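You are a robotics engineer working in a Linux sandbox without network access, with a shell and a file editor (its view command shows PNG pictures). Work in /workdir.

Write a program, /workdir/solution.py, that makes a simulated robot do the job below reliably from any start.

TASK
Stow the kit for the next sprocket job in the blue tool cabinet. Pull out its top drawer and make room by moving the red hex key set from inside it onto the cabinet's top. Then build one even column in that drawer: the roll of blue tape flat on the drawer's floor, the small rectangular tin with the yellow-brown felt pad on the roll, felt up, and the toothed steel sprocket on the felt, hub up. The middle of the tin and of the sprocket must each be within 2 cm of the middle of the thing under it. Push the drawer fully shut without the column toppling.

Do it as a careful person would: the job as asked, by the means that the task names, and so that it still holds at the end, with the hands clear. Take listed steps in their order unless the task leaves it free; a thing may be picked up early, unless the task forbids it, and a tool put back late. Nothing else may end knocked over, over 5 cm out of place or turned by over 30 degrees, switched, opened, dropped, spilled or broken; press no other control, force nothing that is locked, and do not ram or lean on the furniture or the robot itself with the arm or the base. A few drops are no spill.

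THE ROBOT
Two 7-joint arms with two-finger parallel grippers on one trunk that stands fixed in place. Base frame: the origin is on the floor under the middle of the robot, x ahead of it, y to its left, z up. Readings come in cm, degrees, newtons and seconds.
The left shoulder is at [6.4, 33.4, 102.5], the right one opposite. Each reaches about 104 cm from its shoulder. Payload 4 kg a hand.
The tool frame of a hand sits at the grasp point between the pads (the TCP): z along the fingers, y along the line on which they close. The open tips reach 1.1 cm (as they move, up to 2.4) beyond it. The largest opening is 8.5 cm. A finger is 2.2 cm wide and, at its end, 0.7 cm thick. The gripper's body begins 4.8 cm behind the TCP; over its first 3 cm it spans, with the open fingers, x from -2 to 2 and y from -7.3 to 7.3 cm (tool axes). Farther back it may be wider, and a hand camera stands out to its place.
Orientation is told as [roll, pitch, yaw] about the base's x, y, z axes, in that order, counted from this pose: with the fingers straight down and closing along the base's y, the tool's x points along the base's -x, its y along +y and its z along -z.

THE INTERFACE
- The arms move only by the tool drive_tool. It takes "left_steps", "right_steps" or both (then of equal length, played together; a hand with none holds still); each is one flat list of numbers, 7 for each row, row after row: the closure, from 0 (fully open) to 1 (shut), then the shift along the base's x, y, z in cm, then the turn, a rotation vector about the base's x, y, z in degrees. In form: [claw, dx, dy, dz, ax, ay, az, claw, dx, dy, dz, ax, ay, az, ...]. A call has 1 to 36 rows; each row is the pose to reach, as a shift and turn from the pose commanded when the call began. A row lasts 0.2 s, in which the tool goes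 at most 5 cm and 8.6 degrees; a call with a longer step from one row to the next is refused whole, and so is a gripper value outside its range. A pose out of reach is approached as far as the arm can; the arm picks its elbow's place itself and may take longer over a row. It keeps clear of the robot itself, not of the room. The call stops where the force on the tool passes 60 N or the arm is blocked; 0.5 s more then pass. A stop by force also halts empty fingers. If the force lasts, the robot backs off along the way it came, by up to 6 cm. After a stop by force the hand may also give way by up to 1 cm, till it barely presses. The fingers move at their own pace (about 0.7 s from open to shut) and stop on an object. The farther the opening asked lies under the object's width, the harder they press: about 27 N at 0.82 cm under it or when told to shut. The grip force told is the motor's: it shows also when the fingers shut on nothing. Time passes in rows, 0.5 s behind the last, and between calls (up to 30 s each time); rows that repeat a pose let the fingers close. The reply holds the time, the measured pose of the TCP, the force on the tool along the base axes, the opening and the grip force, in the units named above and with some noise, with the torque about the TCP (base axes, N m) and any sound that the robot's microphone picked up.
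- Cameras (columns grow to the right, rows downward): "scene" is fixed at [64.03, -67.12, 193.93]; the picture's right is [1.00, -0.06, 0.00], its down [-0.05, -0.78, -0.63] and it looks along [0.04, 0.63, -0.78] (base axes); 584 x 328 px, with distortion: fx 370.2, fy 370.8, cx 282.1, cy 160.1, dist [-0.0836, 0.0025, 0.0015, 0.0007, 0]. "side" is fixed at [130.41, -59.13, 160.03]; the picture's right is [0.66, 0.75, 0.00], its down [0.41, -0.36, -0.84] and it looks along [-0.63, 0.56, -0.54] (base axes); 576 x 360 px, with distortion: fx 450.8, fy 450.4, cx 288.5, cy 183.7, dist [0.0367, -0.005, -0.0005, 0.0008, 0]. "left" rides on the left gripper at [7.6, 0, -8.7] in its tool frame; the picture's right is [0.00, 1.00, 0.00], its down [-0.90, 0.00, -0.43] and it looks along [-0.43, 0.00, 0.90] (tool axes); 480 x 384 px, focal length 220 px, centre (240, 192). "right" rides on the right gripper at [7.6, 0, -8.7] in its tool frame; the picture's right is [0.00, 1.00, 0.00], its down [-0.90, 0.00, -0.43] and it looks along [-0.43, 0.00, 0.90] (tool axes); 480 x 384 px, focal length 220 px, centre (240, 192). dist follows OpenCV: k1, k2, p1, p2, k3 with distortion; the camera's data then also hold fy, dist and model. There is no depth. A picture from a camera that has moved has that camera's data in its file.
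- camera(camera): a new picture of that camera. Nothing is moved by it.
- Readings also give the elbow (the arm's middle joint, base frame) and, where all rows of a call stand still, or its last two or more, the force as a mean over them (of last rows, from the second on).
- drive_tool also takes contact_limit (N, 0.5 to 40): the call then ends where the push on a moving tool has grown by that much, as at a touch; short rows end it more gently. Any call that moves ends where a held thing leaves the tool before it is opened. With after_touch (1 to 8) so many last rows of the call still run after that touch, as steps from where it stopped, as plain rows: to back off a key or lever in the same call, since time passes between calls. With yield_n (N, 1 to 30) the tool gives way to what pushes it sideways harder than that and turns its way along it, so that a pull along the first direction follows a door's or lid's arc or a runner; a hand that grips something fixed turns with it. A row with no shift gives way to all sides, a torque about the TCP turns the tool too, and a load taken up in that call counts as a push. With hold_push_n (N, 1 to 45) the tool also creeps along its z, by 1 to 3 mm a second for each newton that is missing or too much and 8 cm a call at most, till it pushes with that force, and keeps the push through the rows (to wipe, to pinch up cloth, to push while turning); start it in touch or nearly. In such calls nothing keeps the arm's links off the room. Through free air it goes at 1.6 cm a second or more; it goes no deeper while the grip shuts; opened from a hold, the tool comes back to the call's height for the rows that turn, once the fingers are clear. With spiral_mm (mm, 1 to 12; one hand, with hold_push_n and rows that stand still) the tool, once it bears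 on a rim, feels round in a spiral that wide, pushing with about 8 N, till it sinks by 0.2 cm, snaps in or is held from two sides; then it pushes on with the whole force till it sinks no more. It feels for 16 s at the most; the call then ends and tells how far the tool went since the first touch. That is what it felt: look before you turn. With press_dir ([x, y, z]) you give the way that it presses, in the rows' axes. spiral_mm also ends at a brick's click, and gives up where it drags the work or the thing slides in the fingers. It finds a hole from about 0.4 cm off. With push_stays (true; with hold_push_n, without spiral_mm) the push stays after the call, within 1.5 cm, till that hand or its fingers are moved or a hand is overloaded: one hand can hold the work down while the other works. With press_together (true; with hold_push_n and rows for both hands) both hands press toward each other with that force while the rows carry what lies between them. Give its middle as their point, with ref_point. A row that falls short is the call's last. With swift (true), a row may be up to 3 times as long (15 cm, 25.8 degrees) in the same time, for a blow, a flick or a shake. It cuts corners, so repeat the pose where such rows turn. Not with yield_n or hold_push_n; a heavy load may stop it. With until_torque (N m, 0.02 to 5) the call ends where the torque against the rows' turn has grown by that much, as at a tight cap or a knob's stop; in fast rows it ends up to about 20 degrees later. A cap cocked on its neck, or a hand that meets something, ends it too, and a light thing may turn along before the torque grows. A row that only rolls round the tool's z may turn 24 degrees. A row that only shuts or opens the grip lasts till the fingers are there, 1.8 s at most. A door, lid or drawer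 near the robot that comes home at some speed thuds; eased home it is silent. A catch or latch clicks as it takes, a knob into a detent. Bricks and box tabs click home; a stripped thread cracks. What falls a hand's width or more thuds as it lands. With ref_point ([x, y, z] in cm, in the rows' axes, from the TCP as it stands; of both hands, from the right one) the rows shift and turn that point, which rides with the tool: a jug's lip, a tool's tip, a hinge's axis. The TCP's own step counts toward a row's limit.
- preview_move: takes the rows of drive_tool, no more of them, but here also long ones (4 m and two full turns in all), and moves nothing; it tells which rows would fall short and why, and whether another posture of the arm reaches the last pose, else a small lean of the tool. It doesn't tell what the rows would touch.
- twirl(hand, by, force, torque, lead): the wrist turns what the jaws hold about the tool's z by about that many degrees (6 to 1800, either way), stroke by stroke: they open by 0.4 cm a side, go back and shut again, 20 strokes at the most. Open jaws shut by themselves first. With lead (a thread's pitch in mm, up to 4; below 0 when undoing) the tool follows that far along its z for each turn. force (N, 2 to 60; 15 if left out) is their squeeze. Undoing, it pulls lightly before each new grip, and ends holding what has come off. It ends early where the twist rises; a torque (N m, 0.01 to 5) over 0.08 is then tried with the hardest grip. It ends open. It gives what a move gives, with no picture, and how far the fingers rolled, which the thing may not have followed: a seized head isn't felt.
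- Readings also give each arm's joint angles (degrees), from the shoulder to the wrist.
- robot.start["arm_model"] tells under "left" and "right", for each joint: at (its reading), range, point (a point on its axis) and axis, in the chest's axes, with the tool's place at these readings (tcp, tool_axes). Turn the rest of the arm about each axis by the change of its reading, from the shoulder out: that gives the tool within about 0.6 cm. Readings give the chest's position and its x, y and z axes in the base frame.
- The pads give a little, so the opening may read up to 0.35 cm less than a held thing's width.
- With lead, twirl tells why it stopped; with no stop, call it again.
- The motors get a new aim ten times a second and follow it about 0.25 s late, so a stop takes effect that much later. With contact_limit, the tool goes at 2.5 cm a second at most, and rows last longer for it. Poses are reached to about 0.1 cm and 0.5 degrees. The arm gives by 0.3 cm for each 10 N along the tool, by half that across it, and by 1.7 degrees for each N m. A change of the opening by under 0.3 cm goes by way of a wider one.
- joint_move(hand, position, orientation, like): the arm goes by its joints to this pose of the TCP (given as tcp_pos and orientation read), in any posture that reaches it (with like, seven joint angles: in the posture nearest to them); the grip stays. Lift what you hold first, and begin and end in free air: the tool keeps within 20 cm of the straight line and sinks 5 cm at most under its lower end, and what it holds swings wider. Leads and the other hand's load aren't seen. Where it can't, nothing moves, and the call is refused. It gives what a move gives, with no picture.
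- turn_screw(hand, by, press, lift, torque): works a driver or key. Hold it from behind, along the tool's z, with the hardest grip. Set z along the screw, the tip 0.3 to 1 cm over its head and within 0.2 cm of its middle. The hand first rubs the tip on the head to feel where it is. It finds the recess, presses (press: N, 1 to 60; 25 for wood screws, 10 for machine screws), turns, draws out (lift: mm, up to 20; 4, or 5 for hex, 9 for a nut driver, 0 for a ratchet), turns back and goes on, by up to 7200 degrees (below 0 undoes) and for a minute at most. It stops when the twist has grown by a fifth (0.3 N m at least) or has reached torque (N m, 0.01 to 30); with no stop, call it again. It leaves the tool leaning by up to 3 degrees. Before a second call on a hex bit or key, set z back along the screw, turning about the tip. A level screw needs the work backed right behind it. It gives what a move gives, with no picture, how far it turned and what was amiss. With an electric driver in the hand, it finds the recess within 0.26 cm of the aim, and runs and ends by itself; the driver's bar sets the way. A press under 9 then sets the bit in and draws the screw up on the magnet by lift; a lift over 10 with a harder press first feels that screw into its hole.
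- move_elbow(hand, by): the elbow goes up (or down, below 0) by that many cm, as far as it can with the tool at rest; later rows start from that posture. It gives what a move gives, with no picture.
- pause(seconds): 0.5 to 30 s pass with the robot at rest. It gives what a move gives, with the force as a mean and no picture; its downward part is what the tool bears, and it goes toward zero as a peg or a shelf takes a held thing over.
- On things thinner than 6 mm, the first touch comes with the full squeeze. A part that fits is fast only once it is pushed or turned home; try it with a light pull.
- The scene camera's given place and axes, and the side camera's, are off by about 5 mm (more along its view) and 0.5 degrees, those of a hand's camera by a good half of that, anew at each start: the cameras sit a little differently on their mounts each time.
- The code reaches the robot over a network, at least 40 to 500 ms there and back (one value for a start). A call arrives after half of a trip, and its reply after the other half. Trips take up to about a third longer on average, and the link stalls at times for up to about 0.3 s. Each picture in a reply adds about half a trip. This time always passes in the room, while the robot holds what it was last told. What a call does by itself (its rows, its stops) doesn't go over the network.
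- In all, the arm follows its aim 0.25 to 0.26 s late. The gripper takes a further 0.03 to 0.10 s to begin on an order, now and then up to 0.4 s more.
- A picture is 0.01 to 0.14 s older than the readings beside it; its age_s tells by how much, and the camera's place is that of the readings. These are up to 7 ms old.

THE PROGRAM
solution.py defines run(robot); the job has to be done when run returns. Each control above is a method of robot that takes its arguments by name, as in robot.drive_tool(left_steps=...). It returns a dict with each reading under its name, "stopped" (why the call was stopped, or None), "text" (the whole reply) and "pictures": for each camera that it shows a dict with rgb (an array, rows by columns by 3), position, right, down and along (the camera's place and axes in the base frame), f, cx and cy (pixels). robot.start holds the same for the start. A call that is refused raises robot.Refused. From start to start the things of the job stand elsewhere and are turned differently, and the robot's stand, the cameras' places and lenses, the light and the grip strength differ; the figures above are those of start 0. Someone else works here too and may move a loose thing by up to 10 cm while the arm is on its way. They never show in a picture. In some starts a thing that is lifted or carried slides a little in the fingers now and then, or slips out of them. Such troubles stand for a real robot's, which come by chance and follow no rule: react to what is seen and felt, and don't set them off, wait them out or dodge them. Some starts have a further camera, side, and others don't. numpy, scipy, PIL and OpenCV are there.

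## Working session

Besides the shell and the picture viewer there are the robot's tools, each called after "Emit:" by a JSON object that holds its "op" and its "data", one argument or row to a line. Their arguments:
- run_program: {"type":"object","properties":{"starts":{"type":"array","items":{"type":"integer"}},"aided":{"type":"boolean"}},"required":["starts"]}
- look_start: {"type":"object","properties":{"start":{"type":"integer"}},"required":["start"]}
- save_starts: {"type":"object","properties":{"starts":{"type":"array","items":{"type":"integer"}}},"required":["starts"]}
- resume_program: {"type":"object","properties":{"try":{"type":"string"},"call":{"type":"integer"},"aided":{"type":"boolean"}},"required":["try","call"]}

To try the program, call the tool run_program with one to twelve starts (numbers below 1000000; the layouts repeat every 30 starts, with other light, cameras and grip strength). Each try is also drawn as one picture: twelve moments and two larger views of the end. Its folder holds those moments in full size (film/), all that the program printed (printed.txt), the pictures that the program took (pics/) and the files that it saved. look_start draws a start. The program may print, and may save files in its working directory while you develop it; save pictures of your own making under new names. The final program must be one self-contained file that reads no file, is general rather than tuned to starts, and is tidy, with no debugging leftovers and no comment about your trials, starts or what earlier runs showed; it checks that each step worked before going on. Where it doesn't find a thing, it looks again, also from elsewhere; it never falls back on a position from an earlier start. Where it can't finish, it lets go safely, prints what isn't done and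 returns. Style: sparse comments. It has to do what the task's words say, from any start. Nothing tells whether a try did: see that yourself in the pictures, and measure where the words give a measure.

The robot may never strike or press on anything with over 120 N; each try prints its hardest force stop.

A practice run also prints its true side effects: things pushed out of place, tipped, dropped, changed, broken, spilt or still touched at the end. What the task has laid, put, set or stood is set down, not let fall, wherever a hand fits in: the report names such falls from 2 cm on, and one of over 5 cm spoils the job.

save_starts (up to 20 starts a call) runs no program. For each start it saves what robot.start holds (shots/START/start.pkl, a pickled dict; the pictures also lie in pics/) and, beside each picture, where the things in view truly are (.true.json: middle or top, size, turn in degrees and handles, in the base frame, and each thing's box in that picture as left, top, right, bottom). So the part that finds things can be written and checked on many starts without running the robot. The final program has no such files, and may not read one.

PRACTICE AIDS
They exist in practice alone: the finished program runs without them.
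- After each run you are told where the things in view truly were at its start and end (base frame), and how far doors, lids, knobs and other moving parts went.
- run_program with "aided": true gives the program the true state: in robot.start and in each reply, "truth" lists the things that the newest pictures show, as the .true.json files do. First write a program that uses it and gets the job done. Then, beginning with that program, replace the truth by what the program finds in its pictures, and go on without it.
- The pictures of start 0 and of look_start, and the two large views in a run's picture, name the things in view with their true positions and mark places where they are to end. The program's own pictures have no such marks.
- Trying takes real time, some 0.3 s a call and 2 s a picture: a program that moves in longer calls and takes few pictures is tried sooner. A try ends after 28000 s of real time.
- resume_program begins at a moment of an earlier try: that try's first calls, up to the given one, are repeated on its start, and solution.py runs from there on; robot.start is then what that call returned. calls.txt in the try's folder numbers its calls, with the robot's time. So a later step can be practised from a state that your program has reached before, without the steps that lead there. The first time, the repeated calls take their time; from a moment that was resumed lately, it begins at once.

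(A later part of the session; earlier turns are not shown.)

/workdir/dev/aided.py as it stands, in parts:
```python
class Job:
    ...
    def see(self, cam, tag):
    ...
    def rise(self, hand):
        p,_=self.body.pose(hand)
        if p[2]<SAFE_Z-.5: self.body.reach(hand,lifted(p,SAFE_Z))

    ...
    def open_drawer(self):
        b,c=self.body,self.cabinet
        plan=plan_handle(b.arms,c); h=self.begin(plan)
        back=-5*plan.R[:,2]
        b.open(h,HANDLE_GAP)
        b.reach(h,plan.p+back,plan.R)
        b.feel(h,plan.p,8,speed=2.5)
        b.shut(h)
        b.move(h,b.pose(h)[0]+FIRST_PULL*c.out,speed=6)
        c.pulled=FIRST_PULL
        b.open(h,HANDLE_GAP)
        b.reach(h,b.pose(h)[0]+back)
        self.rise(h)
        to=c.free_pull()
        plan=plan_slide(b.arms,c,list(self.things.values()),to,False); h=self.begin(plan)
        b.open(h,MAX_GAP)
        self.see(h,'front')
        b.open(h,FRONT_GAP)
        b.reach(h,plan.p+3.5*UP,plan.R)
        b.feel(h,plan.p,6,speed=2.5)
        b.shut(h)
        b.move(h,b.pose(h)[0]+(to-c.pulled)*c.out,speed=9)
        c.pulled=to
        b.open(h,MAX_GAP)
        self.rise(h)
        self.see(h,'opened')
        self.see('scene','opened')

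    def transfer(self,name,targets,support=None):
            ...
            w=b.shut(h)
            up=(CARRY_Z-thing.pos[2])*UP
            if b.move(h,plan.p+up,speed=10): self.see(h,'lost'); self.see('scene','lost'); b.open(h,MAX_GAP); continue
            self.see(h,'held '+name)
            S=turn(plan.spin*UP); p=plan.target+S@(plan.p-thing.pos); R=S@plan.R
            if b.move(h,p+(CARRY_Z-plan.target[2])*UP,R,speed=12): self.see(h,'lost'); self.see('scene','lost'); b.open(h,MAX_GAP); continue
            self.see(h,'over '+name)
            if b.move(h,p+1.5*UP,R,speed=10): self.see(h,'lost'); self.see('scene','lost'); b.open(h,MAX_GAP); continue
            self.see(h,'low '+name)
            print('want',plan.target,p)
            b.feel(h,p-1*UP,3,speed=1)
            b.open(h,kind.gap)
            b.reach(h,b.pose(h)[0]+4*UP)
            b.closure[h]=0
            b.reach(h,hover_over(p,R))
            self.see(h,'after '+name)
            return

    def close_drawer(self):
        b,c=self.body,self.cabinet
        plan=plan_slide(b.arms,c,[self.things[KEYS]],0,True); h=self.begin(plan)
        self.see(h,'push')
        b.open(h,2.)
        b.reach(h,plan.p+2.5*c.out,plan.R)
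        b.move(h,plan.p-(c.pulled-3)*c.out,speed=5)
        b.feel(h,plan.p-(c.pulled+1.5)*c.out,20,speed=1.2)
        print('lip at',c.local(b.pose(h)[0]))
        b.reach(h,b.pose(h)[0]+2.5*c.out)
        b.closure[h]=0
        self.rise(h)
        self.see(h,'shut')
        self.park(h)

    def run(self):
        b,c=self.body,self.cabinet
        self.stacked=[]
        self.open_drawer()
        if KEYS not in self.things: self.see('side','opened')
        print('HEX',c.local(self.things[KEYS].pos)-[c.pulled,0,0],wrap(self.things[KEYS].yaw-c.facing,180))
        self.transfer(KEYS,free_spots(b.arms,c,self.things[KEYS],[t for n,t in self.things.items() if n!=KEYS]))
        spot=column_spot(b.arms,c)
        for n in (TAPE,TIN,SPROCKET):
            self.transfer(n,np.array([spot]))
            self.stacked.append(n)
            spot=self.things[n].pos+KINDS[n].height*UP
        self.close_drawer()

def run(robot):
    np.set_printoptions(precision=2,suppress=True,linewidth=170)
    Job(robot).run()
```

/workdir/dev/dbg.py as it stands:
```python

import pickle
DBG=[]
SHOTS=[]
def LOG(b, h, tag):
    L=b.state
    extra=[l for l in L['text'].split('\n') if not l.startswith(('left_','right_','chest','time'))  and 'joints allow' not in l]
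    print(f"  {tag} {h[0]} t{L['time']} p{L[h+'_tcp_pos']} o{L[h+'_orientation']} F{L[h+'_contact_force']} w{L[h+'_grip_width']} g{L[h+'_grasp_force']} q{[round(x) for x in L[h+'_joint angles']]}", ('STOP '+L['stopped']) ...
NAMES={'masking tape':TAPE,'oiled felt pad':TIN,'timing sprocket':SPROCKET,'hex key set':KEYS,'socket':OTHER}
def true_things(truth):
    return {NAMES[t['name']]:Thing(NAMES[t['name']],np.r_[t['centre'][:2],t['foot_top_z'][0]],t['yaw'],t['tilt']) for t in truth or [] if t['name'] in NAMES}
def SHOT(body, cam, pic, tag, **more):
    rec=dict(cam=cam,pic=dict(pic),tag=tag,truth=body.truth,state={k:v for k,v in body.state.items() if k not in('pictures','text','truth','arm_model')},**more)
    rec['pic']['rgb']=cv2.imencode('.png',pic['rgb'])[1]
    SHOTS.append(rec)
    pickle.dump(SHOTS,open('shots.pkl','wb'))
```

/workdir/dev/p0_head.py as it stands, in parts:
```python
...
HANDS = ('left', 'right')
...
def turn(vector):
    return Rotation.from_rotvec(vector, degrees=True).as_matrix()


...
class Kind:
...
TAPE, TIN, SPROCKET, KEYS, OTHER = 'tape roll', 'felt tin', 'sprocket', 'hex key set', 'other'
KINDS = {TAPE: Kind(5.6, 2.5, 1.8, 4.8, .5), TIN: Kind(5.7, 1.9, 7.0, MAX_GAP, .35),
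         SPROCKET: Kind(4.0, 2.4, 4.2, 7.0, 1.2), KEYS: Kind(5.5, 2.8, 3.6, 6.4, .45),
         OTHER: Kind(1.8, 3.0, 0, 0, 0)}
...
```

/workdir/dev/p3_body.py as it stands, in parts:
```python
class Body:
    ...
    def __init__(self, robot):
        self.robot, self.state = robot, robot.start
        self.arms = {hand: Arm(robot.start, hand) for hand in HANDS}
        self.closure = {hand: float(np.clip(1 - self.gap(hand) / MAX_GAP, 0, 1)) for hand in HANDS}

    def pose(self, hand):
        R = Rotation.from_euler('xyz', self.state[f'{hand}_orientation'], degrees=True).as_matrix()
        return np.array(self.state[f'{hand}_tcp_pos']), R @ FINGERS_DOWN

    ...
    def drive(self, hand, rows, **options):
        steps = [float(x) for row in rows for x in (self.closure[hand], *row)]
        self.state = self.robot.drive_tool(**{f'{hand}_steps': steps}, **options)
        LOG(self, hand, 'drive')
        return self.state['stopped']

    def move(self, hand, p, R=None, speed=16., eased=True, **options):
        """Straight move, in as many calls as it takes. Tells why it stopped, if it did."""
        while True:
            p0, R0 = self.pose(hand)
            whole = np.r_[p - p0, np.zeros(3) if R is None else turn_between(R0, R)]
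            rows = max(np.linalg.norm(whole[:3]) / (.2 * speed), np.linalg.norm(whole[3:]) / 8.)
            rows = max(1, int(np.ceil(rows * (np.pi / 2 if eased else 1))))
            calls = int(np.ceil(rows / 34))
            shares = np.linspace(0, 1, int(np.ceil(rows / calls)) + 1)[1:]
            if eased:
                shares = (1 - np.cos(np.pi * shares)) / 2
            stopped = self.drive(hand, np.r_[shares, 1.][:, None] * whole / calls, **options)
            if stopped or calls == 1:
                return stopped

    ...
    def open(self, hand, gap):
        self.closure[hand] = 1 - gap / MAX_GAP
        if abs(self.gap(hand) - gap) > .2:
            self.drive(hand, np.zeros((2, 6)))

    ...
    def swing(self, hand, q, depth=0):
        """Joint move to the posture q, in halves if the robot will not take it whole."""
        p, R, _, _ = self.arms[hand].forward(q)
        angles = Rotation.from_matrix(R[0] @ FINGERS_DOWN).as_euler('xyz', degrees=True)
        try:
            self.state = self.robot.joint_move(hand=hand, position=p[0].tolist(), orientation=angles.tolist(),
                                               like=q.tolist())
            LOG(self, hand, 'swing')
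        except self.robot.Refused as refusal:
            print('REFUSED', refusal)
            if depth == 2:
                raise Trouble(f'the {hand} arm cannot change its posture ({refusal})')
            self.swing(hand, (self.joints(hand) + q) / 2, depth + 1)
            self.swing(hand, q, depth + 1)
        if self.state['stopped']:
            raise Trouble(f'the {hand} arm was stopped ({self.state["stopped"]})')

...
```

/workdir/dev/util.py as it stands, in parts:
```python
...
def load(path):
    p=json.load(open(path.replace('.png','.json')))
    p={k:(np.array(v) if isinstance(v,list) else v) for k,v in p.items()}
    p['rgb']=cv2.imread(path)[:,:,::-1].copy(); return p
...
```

```bash
cd /workdir/runs/004_start1; ls; sed -e 's/the commanded pose now.*got//; s/the force on the tool changed by as much as was asked;/touch/; s/  drive //; s/, /,/g; s/stopped in //' printed.txt | cut -c1-170 | head -88
```

```text
calls.txt
film
film.png
pics
printed.txt
shots.pkl
solution.py
plan left 1.49 [-10.  37.   0. 117.  71. -81.  65.] spin 0.0 tilt 90.0
  swing r t9.3 p[8.67,-62.89,119.03] o[0.2,10.1,95.0] F[-0.5,-0.2,0.1] w8.49 g0.1 q[-81,-9,3,89,1,90,-1] 
  swing l t19.4 p[59.97,12.52,107.98] o[-90.1,-0.1,30.3] F[0.7,0.2,0.3] w8.51 g0.0 q[-10,37,-2,117,71,-80,66] 
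l t20.9 p[59.88,12.56,107.95] o[-90.1,-0.1,29.8] F[0.2,-0.7,-0.3] w6.02 g0.1 q[-11,37,-2,117,72,-81,66] 
l t23.5 p[59.88,12.62,91.77] o[-89.9,0.1,30.1] F[0.5,0.0,-1.0] w6.02 g0.1 q[-10,61,-1,115,70,-88,86] 
l t26.6 p[62.66,8.04,91.74] o[-89.9,0.1,30.1] F[0.5,0.0,-0.1] w6.02 g0.1 q[-5,61,-4,111,64,-83,84] 
l t29.3 p[62.61,8.07,91.61] o[-90.3,-0.3,30.2] F[-0.7,-0.4,-5.5] w2.35 g36.0 q[-6,62,-4,111,64,-84,85] 
l t32.7 p[56.32,14.35,91.63] o[-90.4,-0.3,30.1] F[0.1,-3.3,-9.2] w2.35 g35.4 q[-13,61,0,121,73,-91,92] 
l t35.4 p[56.32,14.36,91.49] o[-90.1,0.0,30.2] F[-0.2,0.4,0.3] w5.98 g0.0 q[-13,61,0,121,73,-91,92] 
l t37.0 p[53.7,18.73,91.76] o[-90.1,0.0,30.2] F[-0.2,-0.5,-0.1] w5.98 g0.0 q[-19,61,4,123,80,-94,94] 
l t39.6 p[53.67,18.76,107.96] o[-90.0,0.1,30.2] F[-0.3,0.5,-0.1] w5.98 g0.0 q[-19,34,4,126,81,-89,69] 
plan right 1.46 [39. 18.  0. 78. -0. 84.  6.] spin 0.0 tilt 0.0
  swing l t52.6 p[8.6,62.92,119.02] o[-0.1,10.1,-94.8] F[-0.1,-0.1,-0.1] w5.98 g0.0 q[-83,-9,2,89,0,90,0] 
  swing r t58.8 p[40.48,-5.17,107.97] o[0.1,0.2,-135.1] F[-0.1,-0.2,0.5] w8.49 g0.0 q[38,18,-2,78,1,83,6] 
r t60.6 p[40.48,-5.19,108.01] o[0.0,0.2,-135.2] F[0.1,0.2,0.1] w8.05 g0.1 q[37,18,-2,78,1,83,6] 
r t62.8 p[40.41,-5.19,96.0] o[0.0,-0.2,-134.8] F[-0.3,0.2,0.0] w8.05 g0.0 q[37,23,-2,94,1,63,5] 
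r t65.1 p[40.47,-5.2,92.61] o[0.0,-0.1,-134.8] F[-0.1,0.2,-0.1] w8.05 g0.1 q[38,25,-1,98,0,57,6] 
r t67.1 p[40.47,-5.25,92.62] o[0.1,0.0,-135.0] F[-2.1,1.2,0.5] w5.4 g36.0 q[38,25,-1,98,0,57,6] 
r t72.3 p[23.57,11.63,92.59] o[0.6,-0.3,-135.1] F[0.7,-3.3,0.2] w5.4 g35.7 q[66,30,-4,90,3,61,-26] 
r t73.8 p[23.6,11.76,92.7] o[0.0,0.0,-135.0] F[0.1,0.2,-0.1] w8.53 g0.1 q[65,30,-4,90,2,60,-26] 
r t76.4 p[23.61,11.69,108.14] o[-0.1,0.1,-135.0] F[0.2,-0.5,-0.5] w8.53 g0.0 q[65,24,-5,70,2,86,-25] 
   truth hex key set [ 30.9 -16.1  85.2] yaw 76.0 tilt 0 local [31.7 14.5 85.2]
HEX [-1.25 14.5  85.2 ] -59.0
plan right 1.84 [ 34.  -1.   0. 101.   0.  80.  42.] spin 0.0 tilt 0.0
  swing r t82.9 p[30.9,-16.06,107.96] o[0.0,-0.1,-103.9] F[0.1,0.2,0.8] w8.53 g0.1 q[36,-1,2,102,0,80,42] 
r t84.9 p[30.84,-16.13,99.46] o[0.0,-0.1,-103.9] F[-0.4,0.1,0.8] w8.53 g0.2 q[36,3,2,114,0,64,42] 
r t87.0 p[31.04,-16.09,91.32] o[-0.1,0.1,-104.4] F[0.4,-0.6,1.1] w8.53 g0.1 q[35,10,2,123,-1,46,42] 
r t89.0 p[31.04,-16.09,91.32] o[-0.1,0.1,-104.4] F[0.7,0.4,0.4] w6.44 g0.0 q[35,10,2,123,-1,46,42] 
r t91.8 p[30.77,-16.21,87.83] o[-0.1,0.1,-104.4] F[0.2,0.1,0.8] w6.44 g0.0 q[35,14,1,127,-1,39,43] 
r t94.2 p[30.83,-16.16,87.88] o[-0.1,0.2,-104.3] F[0.4,0.0,0.2] w3.61 g35.3 q[35,14,1,127,-1,39,43] 
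r t97.5 p[30.92,-16.18,103.19] o[0.0,0.2,-104.3] F[0.0,0.3,-1.6] w3.61 g36.0 q[34,0,0,109,0,70,42] 
   truth hex key set [ 31.  -16.1 100.5] yaw 76.0 tilt 0 local [ 31.7  14.4 100.5]
r t102.9 p[58.58,-27.51,102.78] o[0.0,0.1,-104.0] F[-0.2,-1.1,-1.6] w3.61 g35.9 q[11,31,9,68,-5,81,74] 
   truth hex key set [ 58.6 -27.4 100.1] yaw 76.0 tilt 0 local [  4.2   2.9 100.1]
r t104.9 p[58.61,-27.56,100.37] o[0.0,0.1,-104.0] F[-0.6,-0.2,-1.4] w3.61 g35.6 q[10,32,8,71,-5,77,74] 
   truth hex key set [ 58.6 -27.4  97.7] yaw 76.0 tilt 0 local [ 4.2  2.9 97.7]
want [ 58.65 -27.59  96.  ] [ 58.65 -27.59  98.7 ]
r t108.3 p[58.72,-27.6,98.68] o[0.0,0.1,-104.0] F[-0.3,0.9,-2.1] w3.61 g35.2 q[10,32,8,73,-5,75,74] STOP row 11 (right hand): touch 
r t110.0 p[58.73,-27.6,98.69] o[0.0,0.1,-104.0] F[-0.1,0.0,-0.1] w6.45 g0.0 q[10,32,8,73,-5,75,74] 
r t111.4 p[58.92,-27.77,102.51] o[0.0,0.1,-104.0] F[-0.8,0.1,-0.4] w6.45 g0.0 q[10,32,8,68,-4,81,74] 
r t113.2 p[58.56,-27.46,110.21] o[0.0,0.1,-104.0] F[-0.5,-0.2,-0.7] w8.53 g0.0 q[10,31,8,55,-4,95,73] 
   truth hex key set [ 58.8 -27.5  96. ] yaw 76.0 tilt 0 local [ 4.   2.8 96. ]
plan right 1.88 [-8. 19.  0. 72. -0. 88. 53.] spin 0.0 tilt 0.0
  swing r t115.9 p[50.81,-39.14,110.44] o[0.1,0.2,-135.2] F[0.3,0.1,-0.2] w8.53 g0.0 q[-8,19,0,73,0,88,53] 
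r t117.1 p[50.84,-39.11,110.41] o[0.1,0.1,-135.1] F[-0.5,-0.4,0.4] w8.53 g0.0 q[-8,19,0,72,0,88,53] 
r t119.3 p[50.76,-38.99,102.21] o[-0.4,-0.1,-134.6] F[0.5,-0.1,-0.5] w8.53 g0.0 q[-8,21,0,85,0,75,53] 
r t121.2 p[50.79,-38.96,102.29] o[-0.2,-0.4,-134.6] F[-0.3,-0.3,-0.7] w4.85 g0.1 q[-8,21,0,85,0,75,53] 
r t124.0 p[50.89,-39.27,99.01] o[-0.2,-0.4,-134.6] F[0.1,0.4,-0.2] w4.85 g0.0 q[-8,23,0,88,0,69,53] 
r t125.9 p[50.9,-39.27,99.03] o[-0.2,-0.4,-134.6] F[0.1,0.1,0.1] w1.68 g35.9 q[-8,23,0,88,0,69,53] 
r t127.7 p[50.75,-39.08,103.05] o[-0.1,-0.4,-134.6] F[0.2,0.3,-1.3] w1.68 g36.1 q[-8,21,0,84,0,76,53] 
   truth tape roll [ 47.5 -35.9 100. ] yaw -148.0 tilt 0 local [  6.   16.8 100. ]
r t134.1 p[39.03,-3.82,103.32] o[-0.1,0.1,-135.2] F[0.6,-0.6,-1.1] w1.68 g35.7 q[32,20,-14,86,5,75,-1] 
   truth tape roll [ 35.8  -0.6 100.2] yaw -149.0 tilt 0 local [ 39.2   0.1 100.2]
r t137.7 p[39.02,-3.74,89.41] o[-0.1,0.1,-135.1] F[0.4,0.0,-0.2] w1.68 g35.6 q[33,28,-12,100,7,52,-3] 
   truth tape roll [35.8 -0.5 86.4] yaw -149.0 tilt 0 local [39.3  0.  86.4]
want [35.74 -0.44 85.2 ] [39.06 -3.76 88.09]
r t140.4 p[39.09,-3.75,88.23] o[-0.2,0.0,-135.2] F[-0.7,0.4,0.3] w1.68 g35.6 q[33,29,-12,101,8,50,-3] STOP row 8 (right hand): touch 
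r t142.0 p[39.09,-3.76,88.23] o[-0.1,0.0,-135.2] F[0.0,-0.4,0.2] w4.81 g0.0 q[33,29,-12,101,8,50,-3] 
r t143.4 p[39.0,-3.85,92.56] o[-0.1,0.1,-135.2] F[-0.3,-1.0,-0.4] w4.81 g0.0 q[32,26,-13,98,6,57,-2] 
r t145.1 p[39.29,-3.75,99.2] o[-0.1,0.1,-134.7] F[-0.7,0.4,0.8] w8.47 g0.0 q[31,22,-14,90,5,68,-1] 
   truth tape roll [35.9 -0.5 85.2] yaw -149.0 tilt 0 local [39.2 -0.1 85.2]
plan right 1.56 [ 8. 36. -0. 48. -8. 83. 32.] spin 0.0 tilt 15.0
r t147.6 p[39.35,-3.64,108.19] o[-0.1,0.1,-134.7] F[0.1,0.7,0.2] w8.47 g0.1 q[32,19,-14,78,4,84,0] 
  swing r t150.3 p[67.77,-19.77,109.66] o[-0.1,14.9,-139.8] F[-1.0,-0.4,0.5] w8.47 g0.1 q[8,36,0,48,-8,83,32] 
r t151.5 p[67.62,-19.69,109.68] o[0.0,14.9,-140.3] F[0.0,0.2,0.4] w8.47 g0.1 q[8,36,0,48,-8,83,32] 
r t153.9 p[69.07,-18.52,101.48] o[0.1,15.4,-139.7] F[-0.3,-0.2,-0.1] w8.47 g0.1 q[9,39,-1,58,-8,70,33] 
r t157.0 p[69.13,-18.69,98.24] o[0.1,15.4,-139.7] F[0.1,0.7,1.2] w8.47 g0.0 q[8,40,-1,63,-8,64,34] 
r t159.2 p[69.11,-18.69,98.27] o[0.1,15.4,-139.7] F[-0.5,0.2,0.0] w7.0 g35.4 q[8,40,-1,63,-8,64,34] 
r t161.0 p[69.0,-18.67,102.37] o[0.1,15.4,-139.7] F[0.7,-0.1,-3.4] w7.0 g35.3 q[8,38,-1,57,-8,71,33] 
   truth felt tin [ 69.1 -18.6 100.1] yaw -140.0 tilt 0 local [  3.  -10.7 100.1]
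r t167.3 p[35.95,-0.46,102.46] o[0.0,14.8,-140.3] F[0.3,0.3,-2.3] w7.0 g35.8 q[42,10,-8,102,5,54,-12] 
   truth felt tin [ 36.   -0.4 100.1] yaw -141.0 tilt 1 local [ 39.2  -0.2 100.1]
r t170.5 p[35.76,-0.64,91.23] o[0.0,14.7,-139.8] F[0.7,0.3,-2.8] w7.0 g35.7 q[45,18,-5,114,7,33,-14] 
   truth felt tin [35.9 -0.6 88.9] yaw -140.0 tilt 1 local [39.2  0.  88.9]
want [35.9 -0.5 87.7] [35.79 -0.59 89.83]
r t173.4 p[35.89,-0.53,90.05] o[0.0,14.8,-139.8] F[0.5,0.7,-2.6] w7.0 g35.9 q[45,20,-4,115,8,31,-15] STOP row 8 (right hand): touch 
r t174.8 p[35.79,-0.56,90.06] o[0.0,14.8,-139.8] F[-0.6,-0.1,-0.1] w8.49 g0.1 q[45,20,-4,115,8,31,-15] 
r t176.1 p[35.67,-0.59,94.21] o[0.0,14.8,-139.8] F[-0.6,0.0,0.1] w8.49 g0.0 q[44,15,-6,112,6,38,-14] 
r t177.9 p[34.49,-1.89,101.28] o[-0.1,15.1,-139.8] F[1.6,-0.1,1.1] w8.49 g0.1 q[43,8,-6,107,4,51,-12] 
   truth felt tin [36.  -0.4 87.7] yaw -140.0 tilt 0 local [39.2 -0.2 87.7]
plan right 1.91 [19. 32.  0. 51. -0. 97. 41.] spin 0.0 tilt 0.0
r t180.4 p[34.42,-1.61,107.86] o[-0.1,15.0,-139.8] F[-0.5,-0.1,0.0] w8.49 g0.0 q[43,5,-7,97,3,63,-11] 
  swing r t183.9 p[56.59,-15.51,110.82] o[0.2,-0.1,-120.0] F[0.9,0.6,0.1] w8.49 g0.1 q[18,32,-3,51,2,96,40] 
r t185.1 p[56.6,-15.53,110.93] o[-0.2,-0.1,-120.0] F[0.0,-0.3,0.3] w8.49 g0.0 q[18,32,-3,51,1,97,40] 
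r t187.2 p[56.64,-15.43,103.04] o[0.1,0.2,-120.0] F[0.1,-0.1,0.4] w8.49 g0.1 q[18,32,-1,66,1,82,41] 
r t189.2 p[56.65,-15.43,103.04] o[0.1,0.2,-120.0] F[0.6,-0.6,0.2] w7.05 g0.0 q[18,32,-1,66,1,82,41] 
r t192.2 p[56.46,-15.49,99.15] o[0.1,0.2,-120.0] F[0.2,0.1,1.0] w7.05 g0.0 q[18,33,-2,71,1,76,40] 
r t194.1 p[56.51,-15.5,99.32] o[0.0,0.2,-120.1] F[-0.3,-0.8,1.8] w4.79 g35.0 q[18,33,-2,71,1,76,40] 
```

View /workdir/runs/004_start1/film.png

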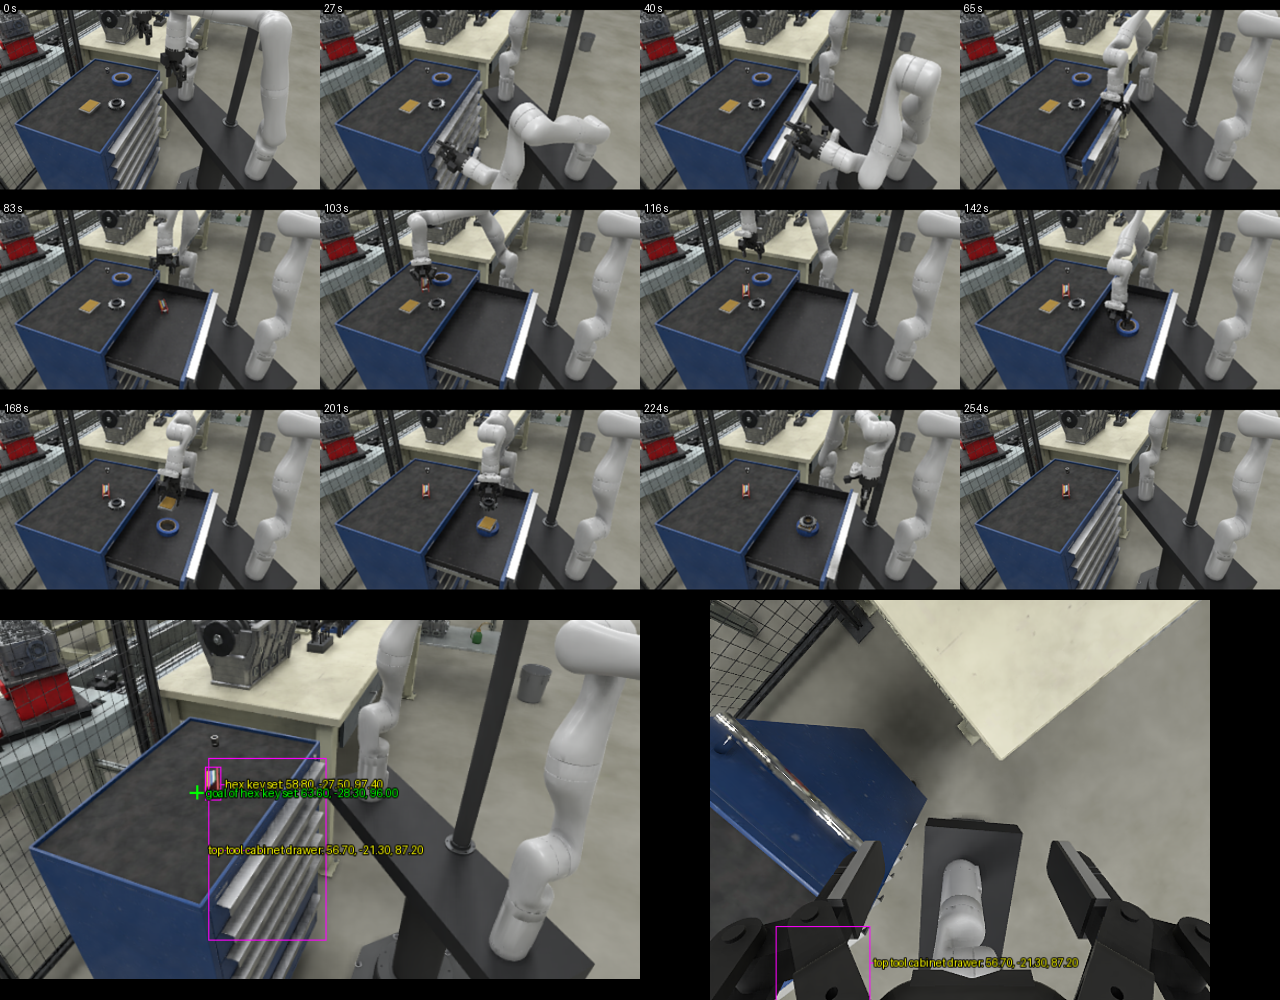

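```bash
cd /workdir/dev && cat >> util.py <<'E'
def shots(run):
    S=pickle.load(open(glob.glob(f'/workdir/runs/{run}*/shots.pkl')[0] if '/' not in run else run,'rb'))
    for r in S: r['pic']['rgb']=cv2.imdecode(r['pic']['rgb'],1)
    return S
def montage(ims,cols,path='/workdir/pics/z.png',labels=None,size=None):
    ims=[np.ascontiguousarray(cv2.resize(i,size,interpolation=cv2.INTER_AREA) if size else i).copy() for i in ims]
    ims=[i if i.ndim==3 else np.dstack([i]*3) for i in ims]
    if labels:
        for i,l in zip(ims,labels): cv2.putText(i,l,(3,13),0,.42,(255,255,0),1)
    ims+=[np.zeros_like(ims[0])]*(-len(ims)%cols)
    cv2.imwrite(path,np.vstack([np.hstack(ims[i:i+cols]) for i in range(0,len(ims),cols)])[:,:,::-1])
E
python3 - <<'E'
from util import *
S=[r for r in shots('004') if r['cam']!='scene' and r['tag'] not in('push','shut','front') and not r['tag'].startswith('held')]
montage([r['pic']['rgb'] for r in S[1:]],5,labels=[r['tag'] for r in S[1:]],size=(360,288))
E
python3 - <<'E'
s=open('/workdir/dev/p3_body.py').read()
s=s.replace("""        self.closure = {""","""        self.aim = {hand: self.pose(hand) for hand in HANDS}
        self.closure = {""")
s=s.replace("""        LOG(self, hand, 'drive')
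""","""        p, R = self.aim[hand]
        p, R = p + rows[-1, :3], turn(rows[-1, 3:]) @ R
        astray = np.linalg.norm(p - self.pose(hand)[0]) > .7
        self.aim[hand] = self.pose(hand) if self.state['stopped'] or astray else (p, R)
        LOG(self, hand, 'drive')
""")
s=s.replace("p0, R0 = self.pose(hand)\n            whole","p0, R0 = self.aim[hand]\n            whole")
s=s.replace("""            LOG(self, hand, 'swing')
""","""            self.aim[hand] = self.pose(hand) if self.state['stopped'] else (p[0], R[0])
            LOG(self, hand, 'swing')
""")
open('/workdir/dev/p3_body.py','w').write(s)
s=open('/workdir/dev/p0_head.py').read()
s=s.replace("Kind(4.0, 2.4, 4.2, 7.0, 1.2)","Kind(4.0, 2.4, 4.7, 7.4, 1.2)")
open('/workdir/dev/p0_head.py','w').write(s)
s=open('/workdir/dev/aided.py').read()
s=s.replace("b.pose(h)[0]+","b.aim[h][0]+").replace("p,_=self.body.pose(hand)","p,_=self.body.aim[hand]")
s=s.replace("            self.see(h,'low '+name)\n","            if name!=KEYS: self.see(h,'low '+name)\n").replace("        self.see(h,'push')\n","").replace("        self.see(h,'shut')\n","")
s=s.replace("        self.close_drawer()\n","        self.see('scene','column')\n        self.close_drawer()\n")
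s=s.replace("    Job(robot).run()","    Job(robot).run()\n    print('.'*1500)")
open('/workdir/dev/aided.py','w').write(s)
E
cd /workdir/dev; cat p0_head.py p1_arm.py p3_body.py p4_plan.py dbg.py aided.py > ../solution.py
```

```text
(no output)
```

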